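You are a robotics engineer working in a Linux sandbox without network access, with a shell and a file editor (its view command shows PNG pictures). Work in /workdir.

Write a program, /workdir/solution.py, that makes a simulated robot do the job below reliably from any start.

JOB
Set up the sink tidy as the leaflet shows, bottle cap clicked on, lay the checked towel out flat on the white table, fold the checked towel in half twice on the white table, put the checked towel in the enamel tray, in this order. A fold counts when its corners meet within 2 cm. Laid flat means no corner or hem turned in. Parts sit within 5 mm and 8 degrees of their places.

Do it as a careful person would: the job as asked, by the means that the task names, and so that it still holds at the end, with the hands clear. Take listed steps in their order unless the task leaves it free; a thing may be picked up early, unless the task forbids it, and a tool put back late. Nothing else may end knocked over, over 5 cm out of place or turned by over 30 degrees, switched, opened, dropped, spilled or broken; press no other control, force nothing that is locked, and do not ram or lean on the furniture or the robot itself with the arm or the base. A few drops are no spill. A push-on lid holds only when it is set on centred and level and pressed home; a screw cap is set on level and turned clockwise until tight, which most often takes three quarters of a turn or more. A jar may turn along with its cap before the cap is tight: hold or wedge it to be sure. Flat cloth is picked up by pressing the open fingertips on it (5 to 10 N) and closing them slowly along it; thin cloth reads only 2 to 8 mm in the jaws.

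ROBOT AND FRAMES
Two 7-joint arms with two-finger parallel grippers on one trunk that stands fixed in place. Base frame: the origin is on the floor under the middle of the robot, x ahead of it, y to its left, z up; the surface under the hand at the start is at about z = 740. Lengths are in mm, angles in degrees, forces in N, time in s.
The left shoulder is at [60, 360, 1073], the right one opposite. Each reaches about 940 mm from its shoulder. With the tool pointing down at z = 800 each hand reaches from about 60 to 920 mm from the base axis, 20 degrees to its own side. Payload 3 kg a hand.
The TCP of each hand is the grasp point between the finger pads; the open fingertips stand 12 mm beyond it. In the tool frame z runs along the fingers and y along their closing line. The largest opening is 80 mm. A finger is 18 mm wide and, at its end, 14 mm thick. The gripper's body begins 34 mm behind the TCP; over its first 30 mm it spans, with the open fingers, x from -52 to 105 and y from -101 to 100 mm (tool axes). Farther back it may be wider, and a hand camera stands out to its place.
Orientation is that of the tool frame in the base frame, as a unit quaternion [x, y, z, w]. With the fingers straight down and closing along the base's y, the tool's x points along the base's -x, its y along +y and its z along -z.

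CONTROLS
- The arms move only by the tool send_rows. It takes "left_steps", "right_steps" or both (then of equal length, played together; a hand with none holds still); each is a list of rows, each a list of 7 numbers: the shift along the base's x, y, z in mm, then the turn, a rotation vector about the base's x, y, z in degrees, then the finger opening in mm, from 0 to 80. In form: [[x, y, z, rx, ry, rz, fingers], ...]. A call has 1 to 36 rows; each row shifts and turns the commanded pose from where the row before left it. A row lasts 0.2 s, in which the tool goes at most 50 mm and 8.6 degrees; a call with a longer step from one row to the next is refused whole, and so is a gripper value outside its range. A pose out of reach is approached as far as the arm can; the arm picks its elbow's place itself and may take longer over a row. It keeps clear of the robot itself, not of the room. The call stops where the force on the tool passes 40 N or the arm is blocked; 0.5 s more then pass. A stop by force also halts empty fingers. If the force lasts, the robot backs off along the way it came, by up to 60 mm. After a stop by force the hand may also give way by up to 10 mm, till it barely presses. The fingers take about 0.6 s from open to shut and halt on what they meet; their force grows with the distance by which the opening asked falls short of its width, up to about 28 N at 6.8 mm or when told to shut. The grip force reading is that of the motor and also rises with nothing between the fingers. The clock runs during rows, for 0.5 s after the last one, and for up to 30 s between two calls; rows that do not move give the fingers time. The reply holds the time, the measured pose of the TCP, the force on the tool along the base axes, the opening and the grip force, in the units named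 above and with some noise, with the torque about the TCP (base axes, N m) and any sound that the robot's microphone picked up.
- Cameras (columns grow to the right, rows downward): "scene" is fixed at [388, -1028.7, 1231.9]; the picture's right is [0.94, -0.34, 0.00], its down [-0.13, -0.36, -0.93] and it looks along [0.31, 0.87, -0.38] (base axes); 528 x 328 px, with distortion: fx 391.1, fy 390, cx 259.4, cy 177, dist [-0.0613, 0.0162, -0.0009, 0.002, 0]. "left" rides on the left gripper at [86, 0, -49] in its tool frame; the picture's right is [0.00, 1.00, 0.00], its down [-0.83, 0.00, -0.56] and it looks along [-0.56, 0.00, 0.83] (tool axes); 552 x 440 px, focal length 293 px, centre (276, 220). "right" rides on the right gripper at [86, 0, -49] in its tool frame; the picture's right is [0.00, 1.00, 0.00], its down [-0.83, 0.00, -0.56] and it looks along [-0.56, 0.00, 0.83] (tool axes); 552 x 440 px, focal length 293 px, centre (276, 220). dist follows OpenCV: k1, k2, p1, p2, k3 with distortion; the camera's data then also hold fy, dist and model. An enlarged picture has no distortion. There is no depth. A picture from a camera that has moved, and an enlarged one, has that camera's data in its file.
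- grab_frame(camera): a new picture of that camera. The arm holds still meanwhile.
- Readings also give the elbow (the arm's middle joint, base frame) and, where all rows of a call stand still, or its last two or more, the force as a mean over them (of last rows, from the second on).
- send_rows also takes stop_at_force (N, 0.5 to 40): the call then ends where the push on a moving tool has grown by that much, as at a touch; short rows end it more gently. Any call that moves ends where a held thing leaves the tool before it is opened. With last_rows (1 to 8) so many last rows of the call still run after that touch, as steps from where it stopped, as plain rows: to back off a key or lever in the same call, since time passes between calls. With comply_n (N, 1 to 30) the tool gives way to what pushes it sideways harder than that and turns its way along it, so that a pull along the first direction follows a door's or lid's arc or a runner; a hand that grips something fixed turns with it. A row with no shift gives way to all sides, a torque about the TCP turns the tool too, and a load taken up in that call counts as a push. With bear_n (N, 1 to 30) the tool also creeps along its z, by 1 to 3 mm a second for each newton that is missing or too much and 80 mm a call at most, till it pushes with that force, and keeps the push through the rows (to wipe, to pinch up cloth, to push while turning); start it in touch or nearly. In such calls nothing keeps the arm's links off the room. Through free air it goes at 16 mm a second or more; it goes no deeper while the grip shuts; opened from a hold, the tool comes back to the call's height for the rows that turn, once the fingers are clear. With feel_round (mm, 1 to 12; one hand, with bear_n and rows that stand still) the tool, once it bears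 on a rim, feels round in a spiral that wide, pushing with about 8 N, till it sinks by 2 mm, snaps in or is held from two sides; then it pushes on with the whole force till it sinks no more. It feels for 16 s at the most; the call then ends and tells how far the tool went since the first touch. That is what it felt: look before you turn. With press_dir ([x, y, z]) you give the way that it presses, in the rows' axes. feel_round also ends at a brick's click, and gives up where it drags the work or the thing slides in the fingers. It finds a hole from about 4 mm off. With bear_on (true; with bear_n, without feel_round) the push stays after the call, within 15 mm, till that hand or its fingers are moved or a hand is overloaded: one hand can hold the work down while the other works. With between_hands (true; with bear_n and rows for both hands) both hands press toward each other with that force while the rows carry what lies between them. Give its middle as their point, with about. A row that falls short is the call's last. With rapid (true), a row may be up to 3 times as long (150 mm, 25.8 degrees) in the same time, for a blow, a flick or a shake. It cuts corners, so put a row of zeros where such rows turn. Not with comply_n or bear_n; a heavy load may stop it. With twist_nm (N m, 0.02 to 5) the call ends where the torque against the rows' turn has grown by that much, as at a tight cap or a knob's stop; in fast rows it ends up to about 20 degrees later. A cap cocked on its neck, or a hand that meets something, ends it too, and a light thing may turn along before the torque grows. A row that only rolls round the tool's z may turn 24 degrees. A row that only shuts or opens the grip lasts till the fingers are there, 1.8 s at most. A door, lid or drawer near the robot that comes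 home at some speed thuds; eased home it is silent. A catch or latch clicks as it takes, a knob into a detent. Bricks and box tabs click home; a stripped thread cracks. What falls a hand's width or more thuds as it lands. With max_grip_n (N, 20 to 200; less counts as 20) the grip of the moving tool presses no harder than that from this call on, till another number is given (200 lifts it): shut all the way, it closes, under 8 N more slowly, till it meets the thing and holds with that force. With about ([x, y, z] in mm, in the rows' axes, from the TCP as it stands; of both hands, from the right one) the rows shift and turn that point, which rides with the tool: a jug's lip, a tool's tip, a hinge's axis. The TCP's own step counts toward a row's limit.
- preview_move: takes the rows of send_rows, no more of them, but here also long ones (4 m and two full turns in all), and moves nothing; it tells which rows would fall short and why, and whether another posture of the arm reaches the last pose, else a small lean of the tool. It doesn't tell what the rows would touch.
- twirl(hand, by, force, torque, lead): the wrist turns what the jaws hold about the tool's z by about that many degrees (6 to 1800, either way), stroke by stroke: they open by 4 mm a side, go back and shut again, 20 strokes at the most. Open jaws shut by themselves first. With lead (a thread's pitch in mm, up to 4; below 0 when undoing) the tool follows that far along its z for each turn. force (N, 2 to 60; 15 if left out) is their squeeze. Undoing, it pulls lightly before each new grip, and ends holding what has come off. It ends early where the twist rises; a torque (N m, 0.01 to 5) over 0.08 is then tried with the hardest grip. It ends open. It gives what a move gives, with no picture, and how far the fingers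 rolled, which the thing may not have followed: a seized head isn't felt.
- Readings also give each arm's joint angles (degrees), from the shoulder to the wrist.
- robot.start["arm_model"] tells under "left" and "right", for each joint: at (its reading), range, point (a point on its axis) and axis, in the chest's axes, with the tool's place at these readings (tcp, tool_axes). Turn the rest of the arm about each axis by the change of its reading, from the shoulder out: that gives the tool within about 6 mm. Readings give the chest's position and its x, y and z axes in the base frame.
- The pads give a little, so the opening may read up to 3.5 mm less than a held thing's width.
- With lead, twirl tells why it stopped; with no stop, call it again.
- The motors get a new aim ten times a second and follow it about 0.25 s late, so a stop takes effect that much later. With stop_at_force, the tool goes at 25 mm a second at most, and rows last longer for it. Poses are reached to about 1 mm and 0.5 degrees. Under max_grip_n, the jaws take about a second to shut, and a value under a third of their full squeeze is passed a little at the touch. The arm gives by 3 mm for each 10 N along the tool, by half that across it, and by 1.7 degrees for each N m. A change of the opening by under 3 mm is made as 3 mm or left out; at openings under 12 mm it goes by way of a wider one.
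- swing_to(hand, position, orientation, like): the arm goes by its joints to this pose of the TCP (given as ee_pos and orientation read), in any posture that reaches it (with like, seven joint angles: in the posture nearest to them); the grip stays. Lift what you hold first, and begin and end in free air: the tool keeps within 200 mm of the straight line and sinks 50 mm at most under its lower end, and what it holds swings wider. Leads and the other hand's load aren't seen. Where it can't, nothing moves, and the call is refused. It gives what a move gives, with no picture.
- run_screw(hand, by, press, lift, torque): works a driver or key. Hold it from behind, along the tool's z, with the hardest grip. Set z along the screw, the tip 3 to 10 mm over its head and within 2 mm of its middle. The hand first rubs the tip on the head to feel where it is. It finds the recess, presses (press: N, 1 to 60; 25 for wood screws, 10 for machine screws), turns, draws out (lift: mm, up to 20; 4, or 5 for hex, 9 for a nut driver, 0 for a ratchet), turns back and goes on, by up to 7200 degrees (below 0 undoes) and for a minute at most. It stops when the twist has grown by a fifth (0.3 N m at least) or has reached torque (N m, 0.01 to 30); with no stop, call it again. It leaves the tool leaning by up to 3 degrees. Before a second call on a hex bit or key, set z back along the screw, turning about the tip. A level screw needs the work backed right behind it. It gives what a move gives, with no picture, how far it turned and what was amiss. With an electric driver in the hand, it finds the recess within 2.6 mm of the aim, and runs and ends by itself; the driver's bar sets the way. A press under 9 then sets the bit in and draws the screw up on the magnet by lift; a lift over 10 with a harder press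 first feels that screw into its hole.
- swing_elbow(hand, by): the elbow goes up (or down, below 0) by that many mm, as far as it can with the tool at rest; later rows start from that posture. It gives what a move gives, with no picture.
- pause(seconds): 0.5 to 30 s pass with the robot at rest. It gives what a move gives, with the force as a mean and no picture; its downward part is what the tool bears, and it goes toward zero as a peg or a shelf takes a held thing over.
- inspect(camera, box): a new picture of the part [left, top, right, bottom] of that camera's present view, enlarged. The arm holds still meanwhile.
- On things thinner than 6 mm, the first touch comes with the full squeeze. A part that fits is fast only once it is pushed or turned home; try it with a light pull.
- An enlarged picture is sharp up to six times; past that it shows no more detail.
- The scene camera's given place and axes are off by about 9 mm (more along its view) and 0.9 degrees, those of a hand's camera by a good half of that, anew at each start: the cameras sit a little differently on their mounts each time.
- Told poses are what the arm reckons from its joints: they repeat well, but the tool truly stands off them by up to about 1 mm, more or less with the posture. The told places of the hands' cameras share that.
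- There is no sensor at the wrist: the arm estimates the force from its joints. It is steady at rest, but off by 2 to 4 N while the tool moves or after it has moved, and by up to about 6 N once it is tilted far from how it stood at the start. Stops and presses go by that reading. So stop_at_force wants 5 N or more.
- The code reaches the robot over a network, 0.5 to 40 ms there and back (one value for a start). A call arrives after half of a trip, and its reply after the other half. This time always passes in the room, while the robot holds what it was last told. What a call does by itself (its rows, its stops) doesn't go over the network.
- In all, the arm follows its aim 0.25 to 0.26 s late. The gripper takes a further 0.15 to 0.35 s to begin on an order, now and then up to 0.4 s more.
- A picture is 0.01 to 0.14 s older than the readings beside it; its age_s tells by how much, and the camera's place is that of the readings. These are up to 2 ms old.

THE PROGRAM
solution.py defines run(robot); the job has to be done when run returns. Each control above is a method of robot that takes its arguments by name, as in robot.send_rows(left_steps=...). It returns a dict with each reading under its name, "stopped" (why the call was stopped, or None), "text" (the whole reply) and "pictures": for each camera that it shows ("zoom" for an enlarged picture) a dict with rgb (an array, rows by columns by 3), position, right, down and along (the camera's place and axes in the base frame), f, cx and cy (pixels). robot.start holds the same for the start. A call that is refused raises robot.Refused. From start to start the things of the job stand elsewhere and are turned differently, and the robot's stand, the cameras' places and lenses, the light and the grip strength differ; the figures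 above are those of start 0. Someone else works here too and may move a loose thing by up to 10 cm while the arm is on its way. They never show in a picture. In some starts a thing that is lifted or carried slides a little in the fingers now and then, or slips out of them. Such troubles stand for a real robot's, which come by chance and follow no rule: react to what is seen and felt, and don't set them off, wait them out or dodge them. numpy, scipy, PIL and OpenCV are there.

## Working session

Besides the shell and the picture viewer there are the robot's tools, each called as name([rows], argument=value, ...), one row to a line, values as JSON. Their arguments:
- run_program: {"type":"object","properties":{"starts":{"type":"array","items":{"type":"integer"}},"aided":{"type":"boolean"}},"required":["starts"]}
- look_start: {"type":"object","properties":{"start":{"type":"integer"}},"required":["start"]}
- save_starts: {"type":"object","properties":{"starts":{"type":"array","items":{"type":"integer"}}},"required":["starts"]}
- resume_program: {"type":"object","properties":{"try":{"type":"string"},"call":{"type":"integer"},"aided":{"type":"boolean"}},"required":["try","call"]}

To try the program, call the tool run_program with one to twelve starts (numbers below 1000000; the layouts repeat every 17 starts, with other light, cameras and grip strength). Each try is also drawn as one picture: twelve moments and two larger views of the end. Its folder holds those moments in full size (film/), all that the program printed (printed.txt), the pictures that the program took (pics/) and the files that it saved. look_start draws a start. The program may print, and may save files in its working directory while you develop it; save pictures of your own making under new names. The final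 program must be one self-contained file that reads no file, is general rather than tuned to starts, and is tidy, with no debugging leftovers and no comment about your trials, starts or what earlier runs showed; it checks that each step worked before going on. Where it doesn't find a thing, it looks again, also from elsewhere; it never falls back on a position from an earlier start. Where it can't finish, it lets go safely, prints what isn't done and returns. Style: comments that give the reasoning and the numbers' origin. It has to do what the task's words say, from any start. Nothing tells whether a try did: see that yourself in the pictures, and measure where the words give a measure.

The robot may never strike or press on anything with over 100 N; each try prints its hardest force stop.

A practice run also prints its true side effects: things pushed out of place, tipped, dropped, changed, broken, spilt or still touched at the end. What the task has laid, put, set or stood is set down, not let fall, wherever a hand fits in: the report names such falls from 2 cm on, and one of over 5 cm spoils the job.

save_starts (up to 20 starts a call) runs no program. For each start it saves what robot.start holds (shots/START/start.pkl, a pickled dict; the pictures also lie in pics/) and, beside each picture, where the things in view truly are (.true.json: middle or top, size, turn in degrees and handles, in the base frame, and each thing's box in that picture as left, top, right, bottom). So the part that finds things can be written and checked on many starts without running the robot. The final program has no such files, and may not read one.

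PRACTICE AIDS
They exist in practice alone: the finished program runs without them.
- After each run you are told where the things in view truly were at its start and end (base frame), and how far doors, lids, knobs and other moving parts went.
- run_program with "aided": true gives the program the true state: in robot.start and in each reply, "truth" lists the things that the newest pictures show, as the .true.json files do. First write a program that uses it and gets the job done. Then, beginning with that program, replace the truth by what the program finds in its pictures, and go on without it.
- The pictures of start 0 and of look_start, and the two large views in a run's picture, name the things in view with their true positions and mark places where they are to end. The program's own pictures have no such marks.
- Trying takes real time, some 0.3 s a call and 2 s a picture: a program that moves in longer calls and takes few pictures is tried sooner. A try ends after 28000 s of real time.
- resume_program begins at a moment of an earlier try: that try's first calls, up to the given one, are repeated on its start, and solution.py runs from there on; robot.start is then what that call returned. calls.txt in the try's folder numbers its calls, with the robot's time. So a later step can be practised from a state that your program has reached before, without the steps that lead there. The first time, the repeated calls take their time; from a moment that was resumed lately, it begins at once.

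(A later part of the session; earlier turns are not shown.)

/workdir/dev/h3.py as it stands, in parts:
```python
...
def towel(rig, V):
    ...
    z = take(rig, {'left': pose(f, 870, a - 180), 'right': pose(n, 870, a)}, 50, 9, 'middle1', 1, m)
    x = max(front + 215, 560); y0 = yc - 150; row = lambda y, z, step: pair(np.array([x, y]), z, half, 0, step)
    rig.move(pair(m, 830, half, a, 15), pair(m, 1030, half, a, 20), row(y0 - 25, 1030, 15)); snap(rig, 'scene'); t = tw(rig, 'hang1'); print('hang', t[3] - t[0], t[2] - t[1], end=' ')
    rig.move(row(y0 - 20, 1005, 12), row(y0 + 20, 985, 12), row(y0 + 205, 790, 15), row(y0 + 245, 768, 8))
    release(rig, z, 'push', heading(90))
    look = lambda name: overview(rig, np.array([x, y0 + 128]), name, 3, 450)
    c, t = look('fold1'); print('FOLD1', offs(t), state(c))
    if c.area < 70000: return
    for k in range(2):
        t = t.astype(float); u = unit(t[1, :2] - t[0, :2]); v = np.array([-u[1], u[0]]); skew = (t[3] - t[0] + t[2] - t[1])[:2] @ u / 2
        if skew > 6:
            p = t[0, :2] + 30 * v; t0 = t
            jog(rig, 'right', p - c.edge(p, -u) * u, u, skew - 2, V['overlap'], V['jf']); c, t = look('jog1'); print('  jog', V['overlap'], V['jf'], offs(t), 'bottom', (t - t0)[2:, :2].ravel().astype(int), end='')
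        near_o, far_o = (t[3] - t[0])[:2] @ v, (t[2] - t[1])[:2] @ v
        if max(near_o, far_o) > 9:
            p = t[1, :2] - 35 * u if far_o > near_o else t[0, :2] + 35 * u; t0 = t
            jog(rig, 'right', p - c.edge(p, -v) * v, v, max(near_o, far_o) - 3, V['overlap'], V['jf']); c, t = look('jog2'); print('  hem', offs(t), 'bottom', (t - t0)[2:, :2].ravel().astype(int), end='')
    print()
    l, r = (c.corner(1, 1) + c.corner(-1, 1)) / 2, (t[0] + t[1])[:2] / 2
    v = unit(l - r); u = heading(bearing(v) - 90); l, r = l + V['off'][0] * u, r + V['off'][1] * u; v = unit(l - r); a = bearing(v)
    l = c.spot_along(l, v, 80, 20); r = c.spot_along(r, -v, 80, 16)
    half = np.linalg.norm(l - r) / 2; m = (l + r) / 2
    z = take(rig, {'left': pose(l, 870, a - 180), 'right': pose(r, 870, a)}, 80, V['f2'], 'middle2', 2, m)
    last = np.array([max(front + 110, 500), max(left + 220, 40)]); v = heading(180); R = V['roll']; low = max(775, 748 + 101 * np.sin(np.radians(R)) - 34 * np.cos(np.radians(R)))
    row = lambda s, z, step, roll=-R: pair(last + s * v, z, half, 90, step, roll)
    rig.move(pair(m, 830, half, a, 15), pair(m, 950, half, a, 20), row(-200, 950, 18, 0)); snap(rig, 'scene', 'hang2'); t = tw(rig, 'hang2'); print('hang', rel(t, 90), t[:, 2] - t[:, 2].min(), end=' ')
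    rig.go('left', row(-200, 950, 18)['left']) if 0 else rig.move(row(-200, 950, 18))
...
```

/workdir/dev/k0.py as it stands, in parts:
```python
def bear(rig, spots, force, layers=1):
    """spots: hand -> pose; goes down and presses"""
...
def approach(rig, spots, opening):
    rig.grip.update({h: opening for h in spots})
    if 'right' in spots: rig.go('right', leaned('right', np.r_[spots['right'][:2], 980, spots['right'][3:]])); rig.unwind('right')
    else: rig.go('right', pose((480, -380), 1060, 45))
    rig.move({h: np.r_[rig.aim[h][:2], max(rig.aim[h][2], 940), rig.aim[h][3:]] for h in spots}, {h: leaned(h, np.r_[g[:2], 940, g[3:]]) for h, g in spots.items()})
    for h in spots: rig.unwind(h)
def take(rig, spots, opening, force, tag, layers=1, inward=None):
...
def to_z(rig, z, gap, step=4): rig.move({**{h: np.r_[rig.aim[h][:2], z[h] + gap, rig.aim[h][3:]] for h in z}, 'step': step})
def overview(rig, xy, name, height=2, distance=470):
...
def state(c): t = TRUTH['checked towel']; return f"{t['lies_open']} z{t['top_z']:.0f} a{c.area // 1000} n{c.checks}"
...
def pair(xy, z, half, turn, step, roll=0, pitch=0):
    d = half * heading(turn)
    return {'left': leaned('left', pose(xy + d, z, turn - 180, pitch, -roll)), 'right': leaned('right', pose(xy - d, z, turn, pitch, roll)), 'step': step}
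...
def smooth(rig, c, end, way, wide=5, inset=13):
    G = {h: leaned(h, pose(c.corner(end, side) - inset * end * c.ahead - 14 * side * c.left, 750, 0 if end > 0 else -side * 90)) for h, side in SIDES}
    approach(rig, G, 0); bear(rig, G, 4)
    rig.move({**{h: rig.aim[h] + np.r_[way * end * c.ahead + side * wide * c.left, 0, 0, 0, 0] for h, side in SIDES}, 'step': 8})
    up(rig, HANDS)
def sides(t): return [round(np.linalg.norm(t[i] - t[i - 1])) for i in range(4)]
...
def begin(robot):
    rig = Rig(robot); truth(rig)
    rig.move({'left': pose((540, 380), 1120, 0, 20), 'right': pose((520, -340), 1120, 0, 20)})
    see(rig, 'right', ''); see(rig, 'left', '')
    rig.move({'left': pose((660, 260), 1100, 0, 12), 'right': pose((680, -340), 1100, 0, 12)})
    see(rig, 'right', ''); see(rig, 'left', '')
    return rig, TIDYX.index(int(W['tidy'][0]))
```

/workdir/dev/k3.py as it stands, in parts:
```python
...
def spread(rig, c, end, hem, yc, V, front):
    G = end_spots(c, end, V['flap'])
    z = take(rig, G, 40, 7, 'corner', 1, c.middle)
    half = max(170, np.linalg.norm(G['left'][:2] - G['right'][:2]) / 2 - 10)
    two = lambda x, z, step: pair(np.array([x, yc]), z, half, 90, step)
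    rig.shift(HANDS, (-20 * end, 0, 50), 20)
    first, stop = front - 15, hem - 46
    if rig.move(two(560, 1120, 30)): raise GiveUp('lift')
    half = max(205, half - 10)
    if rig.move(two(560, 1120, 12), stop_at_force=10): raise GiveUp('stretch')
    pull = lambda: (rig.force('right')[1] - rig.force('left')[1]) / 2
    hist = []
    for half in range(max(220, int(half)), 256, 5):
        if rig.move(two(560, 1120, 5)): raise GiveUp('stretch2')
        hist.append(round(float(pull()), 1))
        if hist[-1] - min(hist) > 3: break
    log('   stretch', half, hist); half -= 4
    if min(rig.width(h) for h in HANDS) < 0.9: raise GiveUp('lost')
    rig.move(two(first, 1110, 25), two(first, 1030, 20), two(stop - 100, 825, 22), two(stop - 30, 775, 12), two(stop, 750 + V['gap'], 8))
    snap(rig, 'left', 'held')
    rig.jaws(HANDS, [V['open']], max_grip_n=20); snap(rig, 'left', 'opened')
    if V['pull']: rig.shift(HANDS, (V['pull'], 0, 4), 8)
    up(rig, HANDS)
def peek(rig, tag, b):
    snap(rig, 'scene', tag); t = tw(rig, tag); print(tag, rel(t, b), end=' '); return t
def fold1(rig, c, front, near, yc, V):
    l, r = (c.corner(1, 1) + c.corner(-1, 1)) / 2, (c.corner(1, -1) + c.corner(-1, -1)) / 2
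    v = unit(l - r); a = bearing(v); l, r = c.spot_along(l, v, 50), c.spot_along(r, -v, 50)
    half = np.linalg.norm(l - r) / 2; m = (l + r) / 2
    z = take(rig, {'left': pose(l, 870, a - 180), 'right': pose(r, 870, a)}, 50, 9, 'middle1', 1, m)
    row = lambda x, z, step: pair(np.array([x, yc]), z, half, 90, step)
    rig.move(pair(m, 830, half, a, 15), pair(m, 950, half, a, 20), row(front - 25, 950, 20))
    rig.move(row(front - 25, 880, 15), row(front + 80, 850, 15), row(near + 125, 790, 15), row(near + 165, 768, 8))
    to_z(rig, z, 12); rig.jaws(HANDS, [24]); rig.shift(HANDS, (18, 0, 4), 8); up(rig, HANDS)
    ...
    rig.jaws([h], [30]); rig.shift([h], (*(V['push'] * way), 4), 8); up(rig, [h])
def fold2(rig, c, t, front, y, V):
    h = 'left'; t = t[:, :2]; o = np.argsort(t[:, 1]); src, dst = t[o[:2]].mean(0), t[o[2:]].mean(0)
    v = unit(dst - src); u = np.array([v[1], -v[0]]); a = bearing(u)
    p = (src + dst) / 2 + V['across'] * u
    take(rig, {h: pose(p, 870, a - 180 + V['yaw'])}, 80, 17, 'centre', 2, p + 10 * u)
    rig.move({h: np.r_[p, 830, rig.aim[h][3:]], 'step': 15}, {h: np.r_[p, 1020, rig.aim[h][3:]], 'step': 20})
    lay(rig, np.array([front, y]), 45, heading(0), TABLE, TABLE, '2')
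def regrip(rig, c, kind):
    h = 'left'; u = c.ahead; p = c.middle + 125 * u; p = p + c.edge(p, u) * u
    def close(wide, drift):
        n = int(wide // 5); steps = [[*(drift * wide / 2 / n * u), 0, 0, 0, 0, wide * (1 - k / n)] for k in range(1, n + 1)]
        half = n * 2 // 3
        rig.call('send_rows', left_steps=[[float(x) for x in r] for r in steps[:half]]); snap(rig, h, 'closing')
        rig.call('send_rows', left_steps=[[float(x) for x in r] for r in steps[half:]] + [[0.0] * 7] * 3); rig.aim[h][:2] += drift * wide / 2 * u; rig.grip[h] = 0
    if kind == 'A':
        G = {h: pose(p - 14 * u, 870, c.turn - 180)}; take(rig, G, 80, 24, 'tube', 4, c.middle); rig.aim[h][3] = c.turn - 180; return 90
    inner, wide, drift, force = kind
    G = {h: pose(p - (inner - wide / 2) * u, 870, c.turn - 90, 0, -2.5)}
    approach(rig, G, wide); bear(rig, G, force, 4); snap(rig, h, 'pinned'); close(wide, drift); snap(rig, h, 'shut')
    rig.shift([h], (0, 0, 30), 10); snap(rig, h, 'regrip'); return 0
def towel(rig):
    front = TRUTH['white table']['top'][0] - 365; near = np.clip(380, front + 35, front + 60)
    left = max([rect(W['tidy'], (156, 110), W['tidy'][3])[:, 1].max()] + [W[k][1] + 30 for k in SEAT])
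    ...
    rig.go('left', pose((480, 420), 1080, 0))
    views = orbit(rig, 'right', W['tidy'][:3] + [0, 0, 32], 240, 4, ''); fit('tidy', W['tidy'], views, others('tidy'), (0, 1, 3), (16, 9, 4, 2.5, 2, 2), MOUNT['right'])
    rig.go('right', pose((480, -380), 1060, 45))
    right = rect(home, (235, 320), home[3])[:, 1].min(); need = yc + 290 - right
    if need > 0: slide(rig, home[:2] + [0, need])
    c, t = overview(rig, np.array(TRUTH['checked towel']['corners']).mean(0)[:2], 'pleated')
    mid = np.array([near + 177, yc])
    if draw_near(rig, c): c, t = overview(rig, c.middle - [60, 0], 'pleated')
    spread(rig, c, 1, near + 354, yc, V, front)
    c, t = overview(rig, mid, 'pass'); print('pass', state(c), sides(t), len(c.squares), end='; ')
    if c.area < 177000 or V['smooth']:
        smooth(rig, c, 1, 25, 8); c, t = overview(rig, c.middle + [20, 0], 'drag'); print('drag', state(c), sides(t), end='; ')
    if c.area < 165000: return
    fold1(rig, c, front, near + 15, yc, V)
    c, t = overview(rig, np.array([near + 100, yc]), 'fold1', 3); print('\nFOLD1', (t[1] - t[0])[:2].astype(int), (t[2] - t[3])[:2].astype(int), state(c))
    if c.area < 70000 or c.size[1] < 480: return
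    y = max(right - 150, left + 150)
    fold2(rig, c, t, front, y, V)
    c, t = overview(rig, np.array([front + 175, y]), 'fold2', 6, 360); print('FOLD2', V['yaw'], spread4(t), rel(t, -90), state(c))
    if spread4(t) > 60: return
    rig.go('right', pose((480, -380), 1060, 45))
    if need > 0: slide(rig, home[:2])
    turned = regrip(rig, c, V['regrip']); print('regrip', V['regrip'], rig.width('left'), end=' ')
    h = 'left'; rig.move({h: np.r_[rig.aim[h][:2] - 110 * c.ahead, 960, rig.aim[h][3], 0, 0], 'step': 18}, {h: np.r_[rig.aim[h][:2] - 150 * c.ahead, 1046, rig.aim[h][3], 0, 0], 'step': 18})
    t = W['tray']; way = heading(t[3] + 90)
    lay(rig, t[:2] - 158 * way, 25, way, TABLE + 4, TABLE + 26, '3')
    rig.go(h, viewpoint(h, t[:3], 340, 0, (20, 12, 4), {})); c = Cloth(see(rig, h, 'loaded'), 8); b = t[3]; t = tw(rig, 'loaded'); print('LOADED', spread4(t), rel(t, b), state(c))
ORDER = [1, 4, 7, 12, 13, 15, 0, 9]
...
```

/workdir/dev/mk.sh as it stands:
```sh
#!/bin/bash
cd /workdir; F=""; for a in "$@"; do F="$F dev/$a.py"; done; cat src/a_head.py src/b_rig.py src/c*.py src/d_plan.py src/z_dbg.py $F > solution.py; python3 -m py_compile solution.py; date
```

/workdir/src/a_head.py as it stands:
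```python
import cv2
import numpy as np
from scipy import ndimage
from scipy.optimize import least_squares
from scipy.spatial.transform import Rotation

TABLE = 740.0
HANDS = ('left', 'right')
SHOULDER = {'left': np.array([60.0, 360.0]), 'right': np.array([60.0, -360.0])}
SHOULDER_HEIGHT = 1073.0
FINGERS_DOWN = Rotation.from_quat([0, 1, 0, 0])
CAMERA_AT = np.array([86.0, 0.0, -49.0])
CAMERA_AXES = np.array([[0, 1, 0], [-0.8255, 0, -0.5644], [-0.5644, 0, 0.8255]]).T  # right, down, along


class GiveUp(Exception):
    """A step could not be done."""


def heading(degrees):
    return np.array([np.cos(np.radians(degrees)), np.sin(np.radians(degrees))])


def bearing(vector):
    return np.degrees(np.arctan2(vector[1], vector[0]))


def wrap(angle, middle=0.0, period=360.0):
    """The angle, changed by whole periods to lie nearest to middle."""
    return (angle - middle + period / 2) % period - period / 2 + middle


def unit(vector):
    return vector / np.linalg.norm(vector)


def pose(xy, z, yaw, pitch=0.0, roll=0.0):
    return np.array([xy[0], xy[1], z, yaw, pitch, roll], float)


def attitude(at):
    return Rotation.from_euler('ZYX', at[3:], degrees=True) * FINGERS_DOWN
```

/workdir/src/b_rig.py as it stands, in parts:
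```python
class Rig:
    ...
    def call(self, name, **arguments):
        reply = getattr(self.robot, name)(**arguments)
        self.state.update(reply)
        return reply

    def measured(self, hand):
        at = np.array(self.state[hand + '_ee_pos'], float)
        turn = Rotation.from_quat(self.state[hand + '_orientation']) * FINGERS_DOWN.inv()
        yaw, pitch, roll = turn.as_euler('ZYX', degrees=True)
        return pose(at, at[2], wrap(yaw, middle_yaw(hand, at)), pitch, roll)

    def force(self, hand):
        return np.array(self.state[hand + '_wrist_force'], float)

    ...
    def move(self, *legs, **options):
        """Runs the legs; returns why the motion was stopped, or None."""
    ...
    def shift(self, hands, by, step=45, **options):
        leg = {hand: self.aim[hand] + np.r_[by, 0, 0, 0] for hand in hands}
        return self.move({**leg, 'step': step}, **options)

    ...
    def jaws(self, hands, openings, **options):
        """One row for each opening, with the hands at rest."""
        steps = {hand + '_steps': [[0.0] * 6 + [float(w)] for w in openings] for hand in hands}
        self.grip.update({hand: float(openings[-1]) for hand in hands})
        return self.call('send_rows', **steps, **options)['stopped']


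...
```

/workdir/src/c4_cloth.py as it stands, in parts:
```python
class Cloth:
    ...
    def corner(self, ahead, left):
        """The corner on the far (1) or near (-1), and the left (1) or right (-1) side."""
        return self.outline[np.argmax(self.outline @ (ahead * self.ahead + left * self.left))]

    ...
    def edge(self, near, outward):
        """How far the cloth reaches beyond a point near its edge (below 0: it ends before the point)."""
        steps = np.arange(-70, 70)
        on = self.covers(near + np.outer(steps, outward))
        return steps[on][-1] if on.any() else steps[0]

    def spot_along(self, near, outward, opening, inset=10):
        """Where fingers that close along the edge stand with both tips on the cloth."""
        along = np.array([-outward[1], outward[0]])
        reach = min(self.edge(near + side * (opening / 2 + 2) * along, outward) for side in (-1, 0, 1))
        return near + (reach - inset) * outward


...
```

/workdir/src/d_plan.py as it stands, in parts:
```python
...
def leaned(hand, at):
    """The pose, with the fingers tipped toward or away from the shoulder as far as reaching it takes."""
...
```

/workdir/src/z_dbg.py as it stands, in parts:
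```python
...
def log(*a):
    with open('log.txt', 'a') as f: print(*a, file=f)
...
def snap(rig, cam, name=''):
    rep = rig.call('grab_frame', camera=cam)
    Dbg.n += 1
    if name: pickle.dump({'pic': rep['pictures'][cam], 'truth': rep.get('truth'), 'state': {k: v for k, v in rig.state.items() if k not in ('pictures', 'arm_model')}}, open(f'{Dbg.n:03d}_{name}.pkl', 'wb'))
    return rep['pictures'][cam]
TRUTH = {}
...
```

View /workdir/tmp/a.png

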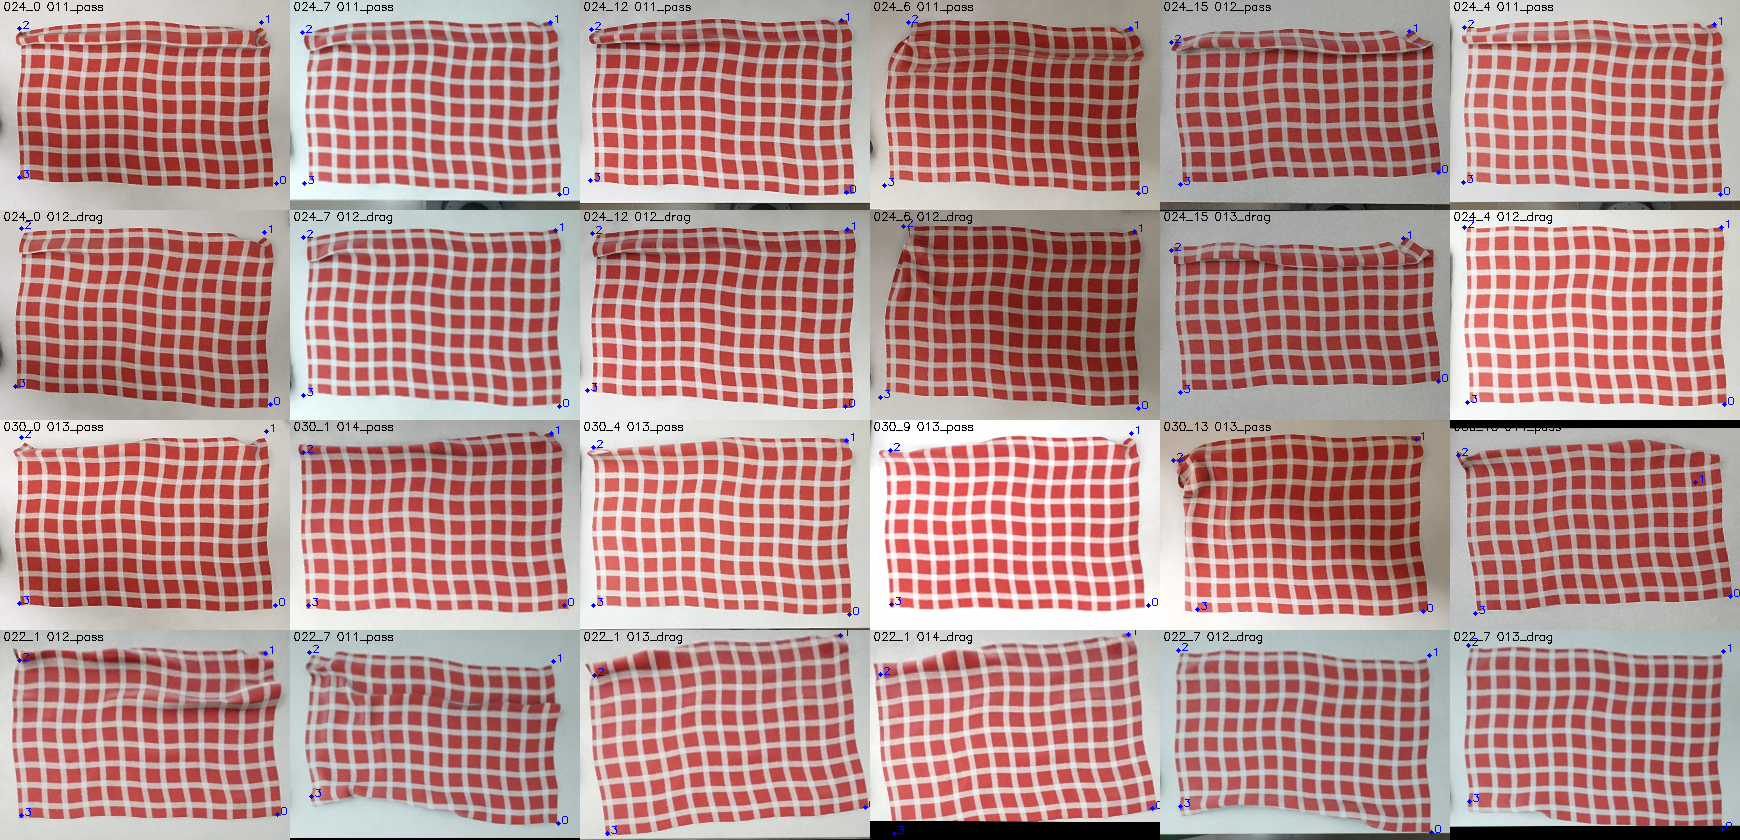

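```bash
cd /workdir; python3 - <<'E'
s=open('dev/k3.py').read()
a=s.index("    rig.move(two(first, 1110, 25)"); b=s.index("def peek")
s=s[:a]+'''    rev = V['rev']; stop = hem - 46 + rev
    rig.move(two(first, 1110, 25), two(first, 1030, 20), two(stop - 100, 825, 22), two(stop - 30, 785 + rev / 2, 12), two(stop, 760 + V['gap'] + rev, 8), two(stop - rev, 757 + V['gap'], 6))
    if V['gap'] < 8: to_z(rig, z, V['gap'] + 2)
    snap(rig, 'left', 'held')
    if V['roll']:
        R = V['roll']; G = {h: rig.aim[h] + [0, 0, 2, 0, 0, -side * R] for h, side in SIDES}
        rig.move(G); zero = {h: rig.force(h)[2] for h in HANDS}
        rig.jaws(HANDS, [12], max_grip_n=20)
        for k in range(8):
            todo = [h for h in HANDS if rig.force(h)[2] - zero[h] < 3]
            if not todo: break
            rig.shift(todo, (0, 0, -1))
        snap(rig, 'left', 'opened'); n = 8; slope = np.sin(np.radians(R)) / 2
        steps = [[4.0, 0, float(slope * 8), 0, 0, 0, 12.0 + 8 * k] for k in range(1, n + 1)] + [[6.0, 0, 0, 0, 0, 0, 76.0]] * 4 + [[0.0] * 6 + [76.0]]
        rig.call('send_rows', left_steps=steps, right_steps=steps)
        for h in HANDS: rig.aim[h] = rig.measured(h); rig.grip[h] = 76
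    else: rig.jaws(HANDS, [V['open']], max_grip_n=20)
    snap(rig, 'left', 'opened'); up(rig, HANDS)
'''+s[b:]
a=s.index("def fold2"); b=s.index("def regrip")
s=s[:a]+'''def fold2(rig, c, t, front, y, V):
    t = t[:, :2]; o = np.argsort(t[:, 1]); src, dst = t[o[:2]].mean(0), t[o[2:]].mean(0)
    v = unit(dst - src); u = np.array([v[1], -v[0]]); p = (src + dst) / 2 + 86 * u
    e = c.edge(p - 80 * u, -u), c.edge(p + 80 * u, u); log('   edges', e)
    n = p - (80 + e[0] - V['inset']) * u + V['off'][0] * v; f = n + 136 * unit(p + 68 * u + V['off'][1] * v - n)
    m, a, half = (n + f) / 2, bearing(f - n), 68
    duo = lambda xy, z, turn, step: pair(xy, z, half, turn, step, 0, -15)
    G = duo(m, 870, a, 0); del G['step']
    z = take(rig, G, V['wide'], V['f2'], 'middle2', 2, m); snap(rig, 'right', 'pinch2')
    top = np.array([front - 30, y])
    rig.move(duo(m, 830, a, 15), duo(m, 1020, a, 20)); rig.move(*[duo(m + s * (top - m), 1020, a + s * (90 - a), 20) for s in np.linspace(0, 1, 13)[1:]])
    peek(rig, 'hang2', -90)
    at = lambda s, z, step: duo(np.array([front + s, y]), z, 90, step)
    rig.move(at(-30, 945, 15), at(90, 900, 15), at(45 + 190, 795, 15), at(45 + 230, 772, 8))
    rig.jaws(HANDS, [30]); rig.shift(HANDS, (40, 0, 4), 8); up(rig, HANDS)
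def drag(rig, c, end, way, inset, wide=5):
    G = {h: leaned(h, pose(c.spot_along(c.corner(end, side) - inset * end * c.ahead, side * c.left, 20, 16), 750, 0 if end > 0 else -side * 90)) for h, side in SIDES}
    approach(rig, G, 0); bear(rig, G, 4)
    rig.move({**{h: rig.aim[h] + np.r_[way * end * c.ahead + side * wide * c.left, 0, 0, 0, 0] for h, side in SIDES}, 'step': 10})
    up(rig, HANDS)
def flat(t): T = TRUTH['checked towel']; return np.abs(np.array(sides(t)) - [511, 353, 511, 351]).max() < 7 and T['top_z'] < 751
'''+s[b:]
a=s.index("    spread(rig, c, 1, near + 354"); b=s.index("    fold1(rig, c, front")
s=s[:a]+'''    for k in range(2):
        spread(rig, c, 1, near + 354 + (0 if V['roll'] else 25), yc, V, front)
        c, t = overview(rig, mid, 'pass'); print('pass', state(c), sides(t), end='; ')
        for j in range(2):
            if flat(t): break
            hem = min(c.corner(-1, 1)[0], c.corner(-1, -1)[0]); way = hem - front + 60
            drag(rig, c, -1, way, 85); c, t = overview(rig, c.middle - [way, 0], 'near'); print('near', int(way), state(c), sides(t), end='; ')
            smooth(rig, c, 1, near + 354 - (c.corner(1, 1) + c.corner(1, -1))[0] / 2, 8); c, t = overview(rig, mid, 'far'); print('far', state(c), sides(t), end='; ')
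        if flat(t): break
    if c.area < 170000: return
'''+s[b:]
s=s.replace("y = max(right - 150, left + 150)","y = max(min(right - 150, 200), left + 150)").replace("V['yaw'], spread4","V['wide'], V['off'], spread4").replace("> 60: return","> 70: return")
a=s.index("ORDER =")
s=s[:a]+'''ORDER = [1, 4, 7, 12, 13, 15, 0, 9, 6]
V = dict(inset=18, off=(0, 0), f2=14, regrip=(60, 76, 0, 10), push=40)
def run(robot):
    try:
        rig, s = begin(robot); k = ORDER.index(s)
        V.update([dict(flap=26, rev=0, gap=12, open=70, roll=0), dict(flap=26, rev=15, gap=2, open=44, roll=0), dict(flap=36, rev=18, gap=2, roll=12)][k % 3]); print('ABC'[k % 3], end=' ')
        V['wide'] = (80, 60)[k % 2]
        towel(rig)
    except GiveUp as e: print('GAVE UP', e)
'''
open('dev/k4.py','w').write(s)
E
python3 - <<'E'
exec(open('/workdir/dev/lib.py').read())
for yaw,r in ((-90,-12),(90,12)):
    print(attitude(pose((0,0),0,yaw,0,r)).apply([[0,40,12],[0,-40,12]]))
E
dev/mk.sh h0 k0 k4
```

```text
[[ 36.63   0.   -20.05]
 [-41.62  -0.    -3.42]]
[[-41.62   0.    -3.42]
 [ 36.63  -0.   -20.05]]
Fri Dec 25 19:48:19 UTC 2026
```

```bash
cd /workdir; sed -i 's/float(slope \* 8), 0/float(slope * 8 * (k > 1)), 0/' dev/k4.py; dev/mk.sh h0 k0 k4
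```

```text
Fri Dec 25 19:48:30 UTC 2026
```

run_program(starts=[1,4,7,12,13,15,0,9,6], aided=true)

```text
start 1: the program ran to its end; ended at 375 s after 186 calls; force stops 0; side effects: none; picture: runs/032_start1/film.png
truly, at the start (base frame, mm): sink tidy middle [646.0, -353.0, 756.0], turned 104.0 degrees; dish sponge middle [804.0, -208.0, 769.0], turned 76.0 degrees; brush cup middle [484.0, -126.0, 773.0], turned 142.0 degrees; pot brush middle [471.0, -431.0, 790.0], turned -110.0 degrees; soap bottle middle [797.0, -317.0, 797.0], turned 29.0 degrees; bottle cap middle [691.0, -201.0, 753.0], turned 121.0 degrees; checked towel middle [659.0, 128.0, 753.0], its own corners [[506.0, 11.0, 741.0], [832.0, 25.0, 741.0], [812.0, 240.0, 743.0], [484.0, 232.0, 741.0]], 39% lying open; white table top [775.0, 70.0, 740.0], turned 90.0 degrees; towel tray top [650.0, 488.0, 744.0], turned -78.0 degrees; enamel tray middle [650.0, 488.0, 754.0], turned -78.0 degrees
truly, at the end (base frame, mm): sink tidy middle [646.0, -353.0, 756.0], turned 104.0 degrees; dish sponge middle [804.0, -208.0, 769.0], turned 76.0 degrees; brush cup middle [478.0, -131.0, 773.0], turned 150.0 degrees; pot brush middle [471.0, -431.0, 790.0], turned -110.0 degrees; soap bottle middle [797.0, -317.0, 797.0], turned 29.0 degrees; bottle cap middle [691.0, -201.0, 753.0], turned 121.0 degrees; checked towel middle [665.0, 490.0, 752.0], its own corners [[550.0, 400.0, 745.0], [543.0, 459.0, 746.0], [543.0, 413.0, 747.0], [573.0, 395.0, 747.0]], 24% lying open; white table top [775.0, 70.0, 740.0], turned 90.0 degrees; towel tray top [656.0, 490.0, 744.0], turned -78.0 degrees; enamel tray middle [656.0, 490.0, 754.0], turned -78.0 degrees
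A near 80 3.2 pass 0.94 z761 a167 n132 [512, 342, 496, 309]; near 129 0.9 z747 a153 n125 [512, 312, 509, 311]; far 1.0 z745 a179 n140 [512, 354, 516, 353]; 
FOLD1 [-2  5] [3 7] 0.53 z757 a90 n72
hang2 [[5, 15], [1, 8], [-8, -12], [1, -10]] FOLD2 80 (0, 0) 29 [[5, 12], [-3, 4], [-5, -15], [2, 0]] 0.27 z765 a46 n40
regrip (60, 76, 0, 10) 6.3 hang3 [[15, 5], [-40, 17], [5, -3], [20, -19]] LOADED 71 [[16, -6], [-43, 0], [2, -10], [26, 16]] 0.24 z783 a40 n34

start 4: the program ran to its end; ended at 272 s after 133 calls; force stops 0; side effects: none; picture: runs/032_start4/film.png
truly, at the start (base frame, mm): sink tidy middle [568.0, -382.0, 756.0], turned -89.0 degrees; dish sponge middle [447.0, -419.0, 769.0], turned 113.0 degrees; brush cup middle [608.0, -208.0, 773.0], turned 59.0 degrees; pot brush middle [591.0, -505.0, 790.0], turned 111.0 degrees; soap bottle middle [777.0, -445.0, 797.0], turned -57.0 degrees; bottle cap middle [786.0, -341.0, 753.0], turned 35.0 degrees; checked towel middle [617.0, 6.0, 753.0], its own corners [[466.0, -114.0, 741.0], [791.0, -97.0, 741.0], [768.0, 119.0, 743.0], [440.0, 108.0, 741.0]], 40% lying open; white table top [775.0, 20.0, 740.0], turned 90.0 degrees; towel tray top [621.0, 330.0, 744.0], turned -92.0 degrees; enamel tray middle [621.0, 330.0, 754.0], turned -92.0 degrees
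truly, at the end (base frame, mm): sink tidy middle [568.0, -382.0, 756.0], turned -89.0 degrees; dish sponge middle [447.0, -419.0, 769.0], turned 113.0 degrees; brush cup middle [608.0, -208.0, 773.0], turned 59.0 degrees; pot brush middle [591.0, -505.0, 790.0], turned 111.0 degrees; soap bottle middle [777.0, -445.0, 797.0], turned -57.0 degrees; bottle cap middle [786.0, -341.0, 753.0], turned 35.0 degrees; checked towel middle [581.0, 82.0, 753.0], its own corners [[468.0, 13.0, 741.0], [509.0, 59.0, 741.0], [421.0, 67.0, 741.0], [463.0, -11.0, 741.0]], 28% lying open; white table top [775.0, 20.0, 740.0], turned 90.0 degrees; towel tray top [621.0, 580.0, 744.0], turned -92.0 degrees; enamel tray middle [621.0, 580.0, 754.0], turned -92.0 degrees
B pass 0.96 z758 a171 n140 [511, 347, 500, 327]; near 127 0.92 z747 a157 n126 [513, 313, 503, 327]; far 1.0 z745 a180 n140 [512, 355, 514, 353]; 
FOLD1 [-4  7] [4 8] 0.53 z757 a90 n72
hang2 [[36, 14], [-22, 25], [-43, -27], [29, -11]] FOLD2 60 (0, 0) 89 [[19, 3], [-27, 44], [-35, -44], [43, -2]] 0.28 z778 a45 n39

start 7: the program ran to its end; ended at 334 s after 172 calls; force stops 0; side effects: none; picture: runs/032_start7/film.png
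truly, at the start (base frame, mm): sink tidy middle [502.0, -379.0, 756.0], turned -31.0 degrees; dish sponge middle [674.0, -426.0, 769.0], turned 11.0 degrees; brush cup middle [532.0, -203.0, 773.0], turned -119.0 degrees; pot brush middle [433.0, -514.0, 790.0], turned 130.0 degrees; soap bottle middle [699.0, -209.0, 797.0], turned -104.0 degrees; bottle cap middle [743.0, -335.0, 753.0], turned -171.0 degrees; checked towel middle [579.0, 33.0, 753.0], its own corners [[400.0, -35.0, 741.0], [715.0, -116.0, 741.0], [758.0, 95.0, 746.0], [443.0, 183.0, 741.0]], 39% lying open; white table top [725.0, 20.0, 740.0], turned 90.0 degrees; towel tray top [568.0, 336.0, 744.0], turned -77.0 degrees; enamel tray middle [568.0, 336.0, 754.0], turned -77.0 degrees
truly, at the end (base frame, mm): sink tidy middle [502.0, -379.0, 756.0], turned -31.0 degrees; dish sponge middle [674.0, -426.0, 769.0], turned 11.0 degrees; brush cup middle [532.0, -203.0, 773.0], turned -119.0 degrees; pot brush middle [433.0, -514.0, 790.0], turned 130.0 degrees; soap bottle middle [699.0, -209.0, 797.0], turned -104.0 degrees; bottle cap middle [743.0, -335.0, 753.0], turned -171.0 degrees; checked towel middle [598.0, 342.0, 749.0], its own corners [[513.0, 212.0, 745.0], [508.0, 224.0, 747.0], [479.0, 251.0, 746.0], [501.0, 244.0, 748.0]], 28% lying open; white table top [725.0, 20.0, 740.0], turned 90.0 degrees; towel tray top [573.0, 338.0, 744.0], turned -77.0 degrees; enamel tray middle [573.0, 338.0, 754.0], turned -77.0 degrees
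C pass 0.97 z756 a160 n126 [518, 353, 484, 352]; near 156 0.91 z747 a154 n124 [514, 311, 508, 329]; far 1.0 z744 a179 n140 [513, 354, 516, 352]; 
FOLD1 [-2  5] [3 6] 0.52 z757 a90 n71
hang2 [[28, 11], [12, 1], [-26, -7], [-13, -6]] FOLD2 80 (0, 0) 61 [[26, 12], [16, 7], [-27, -18], [-15, -1]] 0.28 z760 a47 n38
regrip (60, 76, 0, 10) 4.6 hang3 [[26, 13], [6, 4], [-22, -8], [-10, -10]] LOADED 52 [[23, 8], [10, 6], [-23, -17], [-11, 3]] 0.28 z776 a48 n40

start 12: the program ran to its end; ended at 341 s after 175 calls; force stops 0; side effects: none; picture: runs/032_start12/film.png
truly, at the start (base frame, mm): sink tidy middle [569.0, -488.0, 756.0], turned 111.0 degrees; dish sponge middle [574.0, -193.0, 769.0], turned 39.0 degrees; brush cup middle [502.0, -340.0, 773.0], turned 87.0 degrees; pot brush middle [410.0, -201.0, 790.0], turned -48.0 degrees; soap bottle middle [622.0, -300.0, 797.0], turned -16.0 degrees; bottle cap middle [409.0, -362.0, 753.0], turned 29.0 degrees; checked towel middle [635.0, 89.0, 753.0], its own corners [[447.0, 47.0, 741.0], [748.0, -78.0, 741.0], [820.0, 126.0, 743.0], [520.0, 257.0, 741.0]], 40% lying open; white table top [725.0, 20.0, 740.0], turned 90.0 degrees; towel tray top [602.0, 428.0, 744.0], turned -72.0 degrees; enamel tray middle [602.0, 428.0, 754.0], turned -72.0 degrees
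truly, at the end (base frame, mm): sink tidy middle [569.0, -488.0, 756.0], turned 111.0 degrees; dish sponge middle [574.0, -193.0, 769.0], turned 39.0 degrees; brush cup middle [502.0, -340.0, 773.0], turned 87.0 degrees; pot brush middle [410.0, -201.0, 790.0], turned -48.0 degrees; soap bottle middle [622.0, -300.0, 797.0], turned -16.0 degrees; bottle cap middle [409.0, -362.0, 753.0], turned 29.0 degrees; checked towel middle [623.0, 435.0, 750.0], its own corners [[550.0, 307.0, 745.0], [520.0, 322.0, 745.0], [521.0, 325.0, 747.0], [536.0, 333.0, 750.0]], 27% lying open; white table top [725.0, 20.0, 740.0], turned 90.0 degrees; towel tray top [602.0, 428.0, 744.0], turned -72.0 degrees; enamel tray middle [602.0, 428.0, 754.0], turned -72.0 degrees
A pass 0.96 z774 a173 n138 [510, 348, 498, 321]; near 117 0.91 z749 a157 n126 [512, 307, 509, 329]; far 1.0 z744 a180 n140 [511, 355, 516, 353]; 
FOLD1 [-3  6] [3 8] 0.52 z756 a90 n70
hang2 [[15, 10], [-4, 2], [-4, -4], [-7, -8]] FOLD2 60 (0, 0) 24 [[14, 4], [-6, -9], [-5, -3], [-2, 8]] 0.26 z772 a44 n31
regrip (60, 76, 0, 10) 7.6 hang3 [[-5, 22], [3, 9], [2, -15], [0, -15]] LOADED 34 [[20, 13], [-4, -11], [-6, -9], [-9, 8]] 0.27 z778 a47 n33

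start 13: the program crashed; ended at 140 s after 74 calls; force stops 0; side effects: none; picture: runs/032_start13/film.png
truly, at the start (base frame, mm): sink tidy middle [422.0, -391.0, 756.0], turned -86.0 degrees; dish sponge middle [534.0, -273.0, 769.0], turned -12.0 degrees; brush cup middle [565.0, -406.0, 773.0], turned 86.0 degrees; pot brush middle [330.0, -244.0, 790.0], turned -163.0 degrees; soap bottle middle [418.0, -130.0, 797.0], turned 108.0 degrees; bottle cap middle [294.0, -412.0, 753.0], turned -124.0 degrees; checked towel middle [533.0, 79.0, 753.0], its own corners [[353.0, 10.0, 741.0], [668.0, -71.0, 741.0], [711.0, 141.0, 742.0], [395.0, 227.0, 741.0]], 39% lying open; white table top [625.0, 70.0, 740.0], turned 90.0 degrees; towel tray top [564.0, 404.0, 744.0], turned -69.0 degrees; enamel tray middle [564.0, 404.0, 754.0], turned -69.0 degrees; sink tidy leaflet middle [820.0, -266.0, 873.0], turned -98.0 degrees
truly, at the end (base frame, mm): sink tidy middle [422.0, -391.0, 756.0], turned -86.0 degrees; dish sponge middle [534.0, -273.0, 769.0], turned -12.0 degrees; brush cup middle [565.0, -406.0, 773.0], turned 86.0 degrees; pot brush middle [330.0, -244.0, 790.0], turned -163.0 degrees; soap bottle middle [418.0, -130.0, 797.0], turned 108.0 degrees; bottle cap middle [294.0, -412.0, 753.0], turned -124.0 degrees; checked towel middle [381.0, 249.0, 736.0], its own corners [[244.0, -14.0, 689.0], [550.0, -5.0, 741.0], [548.0, 503.0, 746.0], [247.0, 497.0, 688.0]], 89% lying open; white table top [625.0, 70.0, 740.0], turned 90.0 degrees; towel tray top [565.0, 703.0, 744.0], turned -69.0 degrees; enamel tray middle [565.0, 703.0, 754.0], turned -69.0 degrees
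B pass 0.96 z755 a168 n130 [516, 333, 507, 323]; Traceback (most recent call last):
  File "<frozen runpy>", line 203, in _run_module_as_main
  File "<frozen runpy>", line 88, in _run_code
  File "solution.py", line 856, in run
    towel(rig)
    ~~~~~^^^^^
  File "solution.py", line 831, in towel
    drag(rig, c, -1, way, 85); c, t = overview(rig, c.middle - [way, 0], 'near'); print('near', int(way), state(c), sides(t), end='; ')
                                      ~~~~~~~~^^^^^^^^^^^^^^^^^^^^^^^^^^^^^^^^^^
  File "solution.py", line 682, in overview
    rig.call('swing_to', hand='right', position=goal[:3].tolist(), orientation=attitude(goal).as_quat().tolist(), like=upright_joints('right', goal).tolist()); rig.aim['right'] = goal
    ~~~~~~~~^^^^^^^^^^^^^^^^^^^^^^^^^^^^^^^^^^^^^^^^^^^^^^^^^^^^^^^^^^^^^^^^^^^^^^^^^^^^^^^^^^^^^^^^^^^^^^^^^^^^^^^^^^^^^^^^^^^^^^^^^^^^^^^^^^^^^^^^^^^^^^^^^^
  File "solution.py", line 55, in call
    reply = getattr(self.robot, name)(**arguments)
           ~~~~~~~~~~~~^^
Refused: it found no way there; nothing moved

start 15: the program ran to its end; ended at 609 s after 309 calls; force stops 1, the hardest at 40 N; side effects: none; picture: runs/032_start15/film.png
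truly, at the start (base frame, mm): sink tidy middle [461.0, -420.0, 756.0], turned -55.0 degrees; dish sponge middle [648.0, -459.0, 769.0], turned 70.0 degrees; brush cup middle [460.0, -197.0, 773.0], turned -39.0 degrees; pot brush middle [680.0, -266.0, 790.0], turned 75.0 degrees; soap bottle middle [771.0, -427.0, 797.0], turned -33.0 degrees; bottle cap middle [616.0, -207.0, 753.0], turned 78.0 degrees; checked towel middle [589.0, 123.0, 753.0], its own corners [[475.0, -31.0, 741.0], [784.0, 72.0, 741.0], [708.0, 272.0, 743.0], [391.0, 177.0, 741.0]], 39% lying open; white table top [725.0, 70.0, 740.0], turned 90.0 degrees; towel tray top [685.0, 453.0, 744.0], turned -88.0 degrees; enamel tray middle [685.0, 453.0, 754.0], turned -88.0 degrees
truly, at the end (base frame, mm): sink tidy middle [461.0, -420.0, 756.0], turned -55.0 degrees; dish sponge middle [648.0, -459.0, 769.0], turned 70.0 degrees; brush cup middle [440.0, -211.0, 773.0], turned -13.0 degrees; pot brush middle [680.0, -266.0, 790.0], turned 75.0 degrees; soap bottle middle [771.0, -427.0, 797.0], turned -33.0 degrees; bottle cap middle [616.0, -207.0, 753.0], turned 78.0 degrees; checked towel middle [698.0, 453.0, 751.0], its own corners [[610.0, 359.0, 745.0], [595.0, 372.0, 745.0], [587.0, 373.0, 750.0], [576.0, 355.0, 745.0]], 28% lying open; white table top [725.0, 70.0, 740.0], turned 90.0 degrees; towel tray top [684.0, 453.0, 744.0], turned -88.0 degrees; enamel tray middle [684.0, 453.0, 754.0], turned -88.0 degrees
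C near 60 2.4 pass 0.84 z772 a148 n113 [515, 296, 453, 271]; near 143 0.92 z756 a155 n119 [514, 341, 480, 298]; far 1.0 z755 a179 n138 [513, 354, 485, 343]; near 94 0.93 z755 a159 n124 [513, 344, 482, 301]; far 1.0 z755 a179 n138 [514, 355, 486, 342]; pass 1.0 z755 a162 n126 [517, 349, 477, 338]; near 154 0.9 z755 a157 n123 [512, 315, 481, 313]; far 1.0 z755 a180 n138 [513, 352, 486, 339]; near 92 0.91 z755 a158 n124 [512, 316, 484, 313]; far 1.0 z755 a181 n137 [513, 352, 486, 340]; 
FOLD1 [-3  3] [ 10 -25] 0.52 z757 a90 n70
hang2 [[15, 17], [-4, 5], [-6, -12], [-5, -11]] FOLD2 60 (0, 0) 40 [[13, 18], [-7, 2], [-7, 1], [2, -20]] 0.27 z772 a47 n40
regrip (60, 76, 0, 10) 3.2 hang3 [[5, 20], [-6, -1], [-6, -14], [8, -6]] LOADED 34 [[6, 18], [-7, 3], [-8, -5], [9, -16]] 0.28 z780 a46 n40

start 0: the program ran to its end; ended at 264 s after 135 calls; force stops 0; side effects: none; picture: runs/032_start0/film.png
truly, at the start (base frame, mm): sink tidy middle [501.0, -283.0, 756.0], turned 154.0 degrees; dish sponge middle [700.0, -323.0, 769.0], turned -46.0 degrees; brush cup middle [405.0, -141.0, 773.0], turned -103.0 degrees; pot brush middle [437.0, -440.0, 790.0], turned 97.0 degrees; soap bottle middle [525.0, -425.0, 797.0], turned -146.0 degrees; bottle cap middle [484.0, -151.0, 753.0], turned 22.0 degrees; checked towel middle [543.0, 118.0, 753.0], its own corners [[408.0, -19.0, 741.0], [729.0, 38.0, 741.0], [683.0, 244.0, 741.0], [356.0, 197.0, 741.0]], 39% lying open; white table top [675.0, 70.0, 740.0], turned 90.0 degrees; towel tray top [580.0, 492.0, 744.0], turned -73.0 degrees; sink tidy leaflet middle [865.0, -258.0, 873.0], turned -86.0 degrees; enamel tray middle [580.0, 492.0, 754.0], turned -73.0 degrees
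truly, at the end (base frame, mm): sink tidy middle [501.0, -283.0, 756.0], turned 154.0 degrees; dish sponge middle [700.0, -323.0, 769.0], turned -46.0 degrees; brush cup middle [405.0, -141.0, 773.0], turned -103.0 degrees; pot brush middle [437.0, -440.0, 790.0], turned 97.0 degrees; soap bottle middle [525.0, -425.0, 797.0], turned -146.0 degrees; bottle cap middle [484.0, -151.0, 753.0], turned 22.0 degrees; checked towel middle [488.0, 215.0, 746.0], its own corners [[372.0, 111.0, 741.0], [329.0, 212.0, 742.0], [339.0, 210.0, 747.0], [367.0, 140.0, 741.0]], 29% lying open; white table top [675.0, 70.0, 740.0], turned 90.0 degrees; towel tray top [578.0, 683.0, 744.0], turned -73.0 degrees; enamel tray middle [578.0, 683.0, 754.0], turned -73.0 degrees
A pass 0.98 z758 a175 n139 [509, 339, 495, 341]; near 150 0.9 z750 a155 n126 [511, 312, 505, 316]; far 1.0 z747 a180 n140 [510, 353, 512, 350]; 
FOLD1 [-2  7] [5 7] 0.52 z756 a90 n68
hang2 [[54, 10], [-38, 7], [-40, -14], [24, -3]] FOLD2 80 (0, 0) 110 [[57, 20], [-44, -23], [-42, -13], [28, 15]] 0.29 z776 a50 n39

start 9: the program crashed; ended at 132 s after 72 calls; force stops 0; side effects: none; picture: runs/032_start9/film.png
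truly, at the start (base frame, mm): sink tidy middle [607.0, -199.0, 756.0], turned 22.0 degrees; dish sponge middle [711.0, -361.0, 769.0], turned 92.0 degrees; brush cup middle [454.0, -204.0, 773.0], turned 21.0 degrees; pot brush middle [613.0, -357.0, 790.0], turned 174.0 degrees; soap bottle middle [570.0, -459.0, 797.0], turned 115.0 degrees; bottle cap middle [339.0, -458.0, 753.0], turned 97.0 degrees; checked towel middle [565.0, 65.0, 753.0], its own corners [[374.0, 39.0, 741.0], [664.0, -111.0, 741.0], [754.0, 87.0, 743.0], [465.0, 242.0, 741.0]], 39% lying open; white table top [675.0, 20.0, 740.0], turned 90.0 degrees; towel tray top [630.0, 354.0, 744.0], turned -98.0 degrees; sink tidy leaflet middle [891.0, -318.0, 873.0], turned -80.0 degrees; enamel tray middle [630.0, 354.0, 754.0], turned -98.0 degrees
truly, at the end (base frame, mm): sink tidy middle [607.0, -199.0, 756.0], turned 22.0 degrees; dish sponge middle [711.0, -361.0, 769.0], turned 92.0 degrees; brush cup middle [454.0, -204.0, 773.0], turned 21.0 degrees; pot brush middle [613.0, -357.0, 790.0], turned 174.0 degrees; soap bottle middle [570.0, -459.0, 797.0], turned 115.0 degrees; bottle cap middle [339.0, -458.0, 753.0], turned 97.0 degrees; checked towel middle [439.0, 217.0, 738.0], its own corners [[292.0, -53.0, 707.0], [617.0, -31.0, 750.0], [602.0, 478.0, 741.0], [303.0, 458.0, 689.0]], 92% lying open; white table top [675.0, 20.0, 740.0], turned 90.0 degrees; towel tray top [630.0, 655.0, 744.0], turned -98.0 degrees; enamel tray middle [630.0, 655.0, 754.0], turned -98.0 degrees
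B pass 0.96 z757 a171 n140 [515, 331, 506, 335]; Traceback (most recent call last):
  File "<frozen runpy>", line 203, in _run_module_as_main
  File "<frozen runpy>", line 88, in _run_code
  File "solution.py", line 856, in run
    towel(rig)
    ~~~~~^^^^^
  File "solution.py", line 831, in towel
    drag(rig, c, -1, way, 85); c, t = overview(rig, c.middle - [way, 0], 'near'); print('near', int(way), state(c), sides(t), end='; ')
                                      ~~~~~~~~^^^^^^^^^^^^^^^^^^^^^^^^^^^^^^^^^^
  File "solution.py", line 682, in overview
    rig.call('swing_to', hand='right', position=goal[:3].tolist(), orientation=attitude(goal).as_quat().tolist(), like=upright_joints('right', goal).tolist()); rig.aim['right'] = goal
    ~~~~~~~~^^^^^^^^^^^^^^^^^^^^^^^^^^^^^^^^^^^^^^^^^^^^^^^^^^^^^^^^^^^^^^^^^^^^^^^^^^^^^^^^^^^^^^^^^^^^^^^^^^^^^^^^^^^^^^^^^^^^^^^^^^^^^^^^^^^^^^^^^^^^^^^^^^
  File "solution.py", line 55, in call
    reply = getattr(self.robot, name)(**arguments)
           ~~~~~~~~~~~~^^
Refused: it found no way there; nothing moved

start 6: the program ran to its end; ended at 87 s after 53 calls; force stops 0; side effects: red towel is still touched; picture: runs/032_start6/film.png
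truly, at the start (base frame, mm): sink tidy middle [513.0, -355.0, 756.0], turned 58.0 degrees; dish sponge middle [580.0, -150.0, 769.0], turned -112.0 degrees; brush cup middle [467.0, -193.0, 773.0], turned 142.0 degrees; pot brush middle [305.0, -273.0, 790.0], turned 16.0 degrees; soap bottle middle [678.0, -315.0, 797.0], turned 2.0 degrees; bottle cap middle [367.0, -187.0, 753.0], turned -106.0 degrees; checked towel middle [499.0, 157.0, 751.0], its own corners [[341.0, 42.0, 741.0], [667.0, 41.0, 741.0], [658.0, 255.0, 741.0], [327.0, 261.0, 741.0]], 43% lying open; white table top [625.0, 70.0, 740.0], turned 90.0 degrees; towel tray top [478.0, 461.0, 744.0], turned -69.0 degrees; sink tidy leaflet middle [842.0, -181.0, 873.0], turned -84.0 degrees; enamel tray middle [478.0, 461.0, 754.0], turned -69.0 degrees
truly, at the end (base frame, mm): sink tidy middle [513.0, -355.0, 756.0], turned 58.0 degrees; dish sponge middle [580.0, -150.0, 769.0], turned -112.0 degrees; brush cup middle [467.0, -193.0, 773.0], turned 142.0 degrees; pot brush middle [305.0, -273.0, 790.0], turned 16.0 degrees; soap bottle middle [678.0, -315.0, 797.0], turned 2.0 degrees; bottle cap middle [367.0, -187.0, 753.0], turned -106.0 degrees; checked towel middle [557.0, 253.0, 974.0], its own corners [[539.0, 19.0, 853.0], [554.0, 67.0, 1061.0], [533.0, 415.0, 928.0], [534.0, 370.0, 751.0]], 11% lying open; white table top [625.0, 70.0, 740.0], turned 90.0 degrees; towel tray top [477.0, 682.0, 744.0], turned -69.0 degrees
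C miss corner; GAVE UP stretch
```

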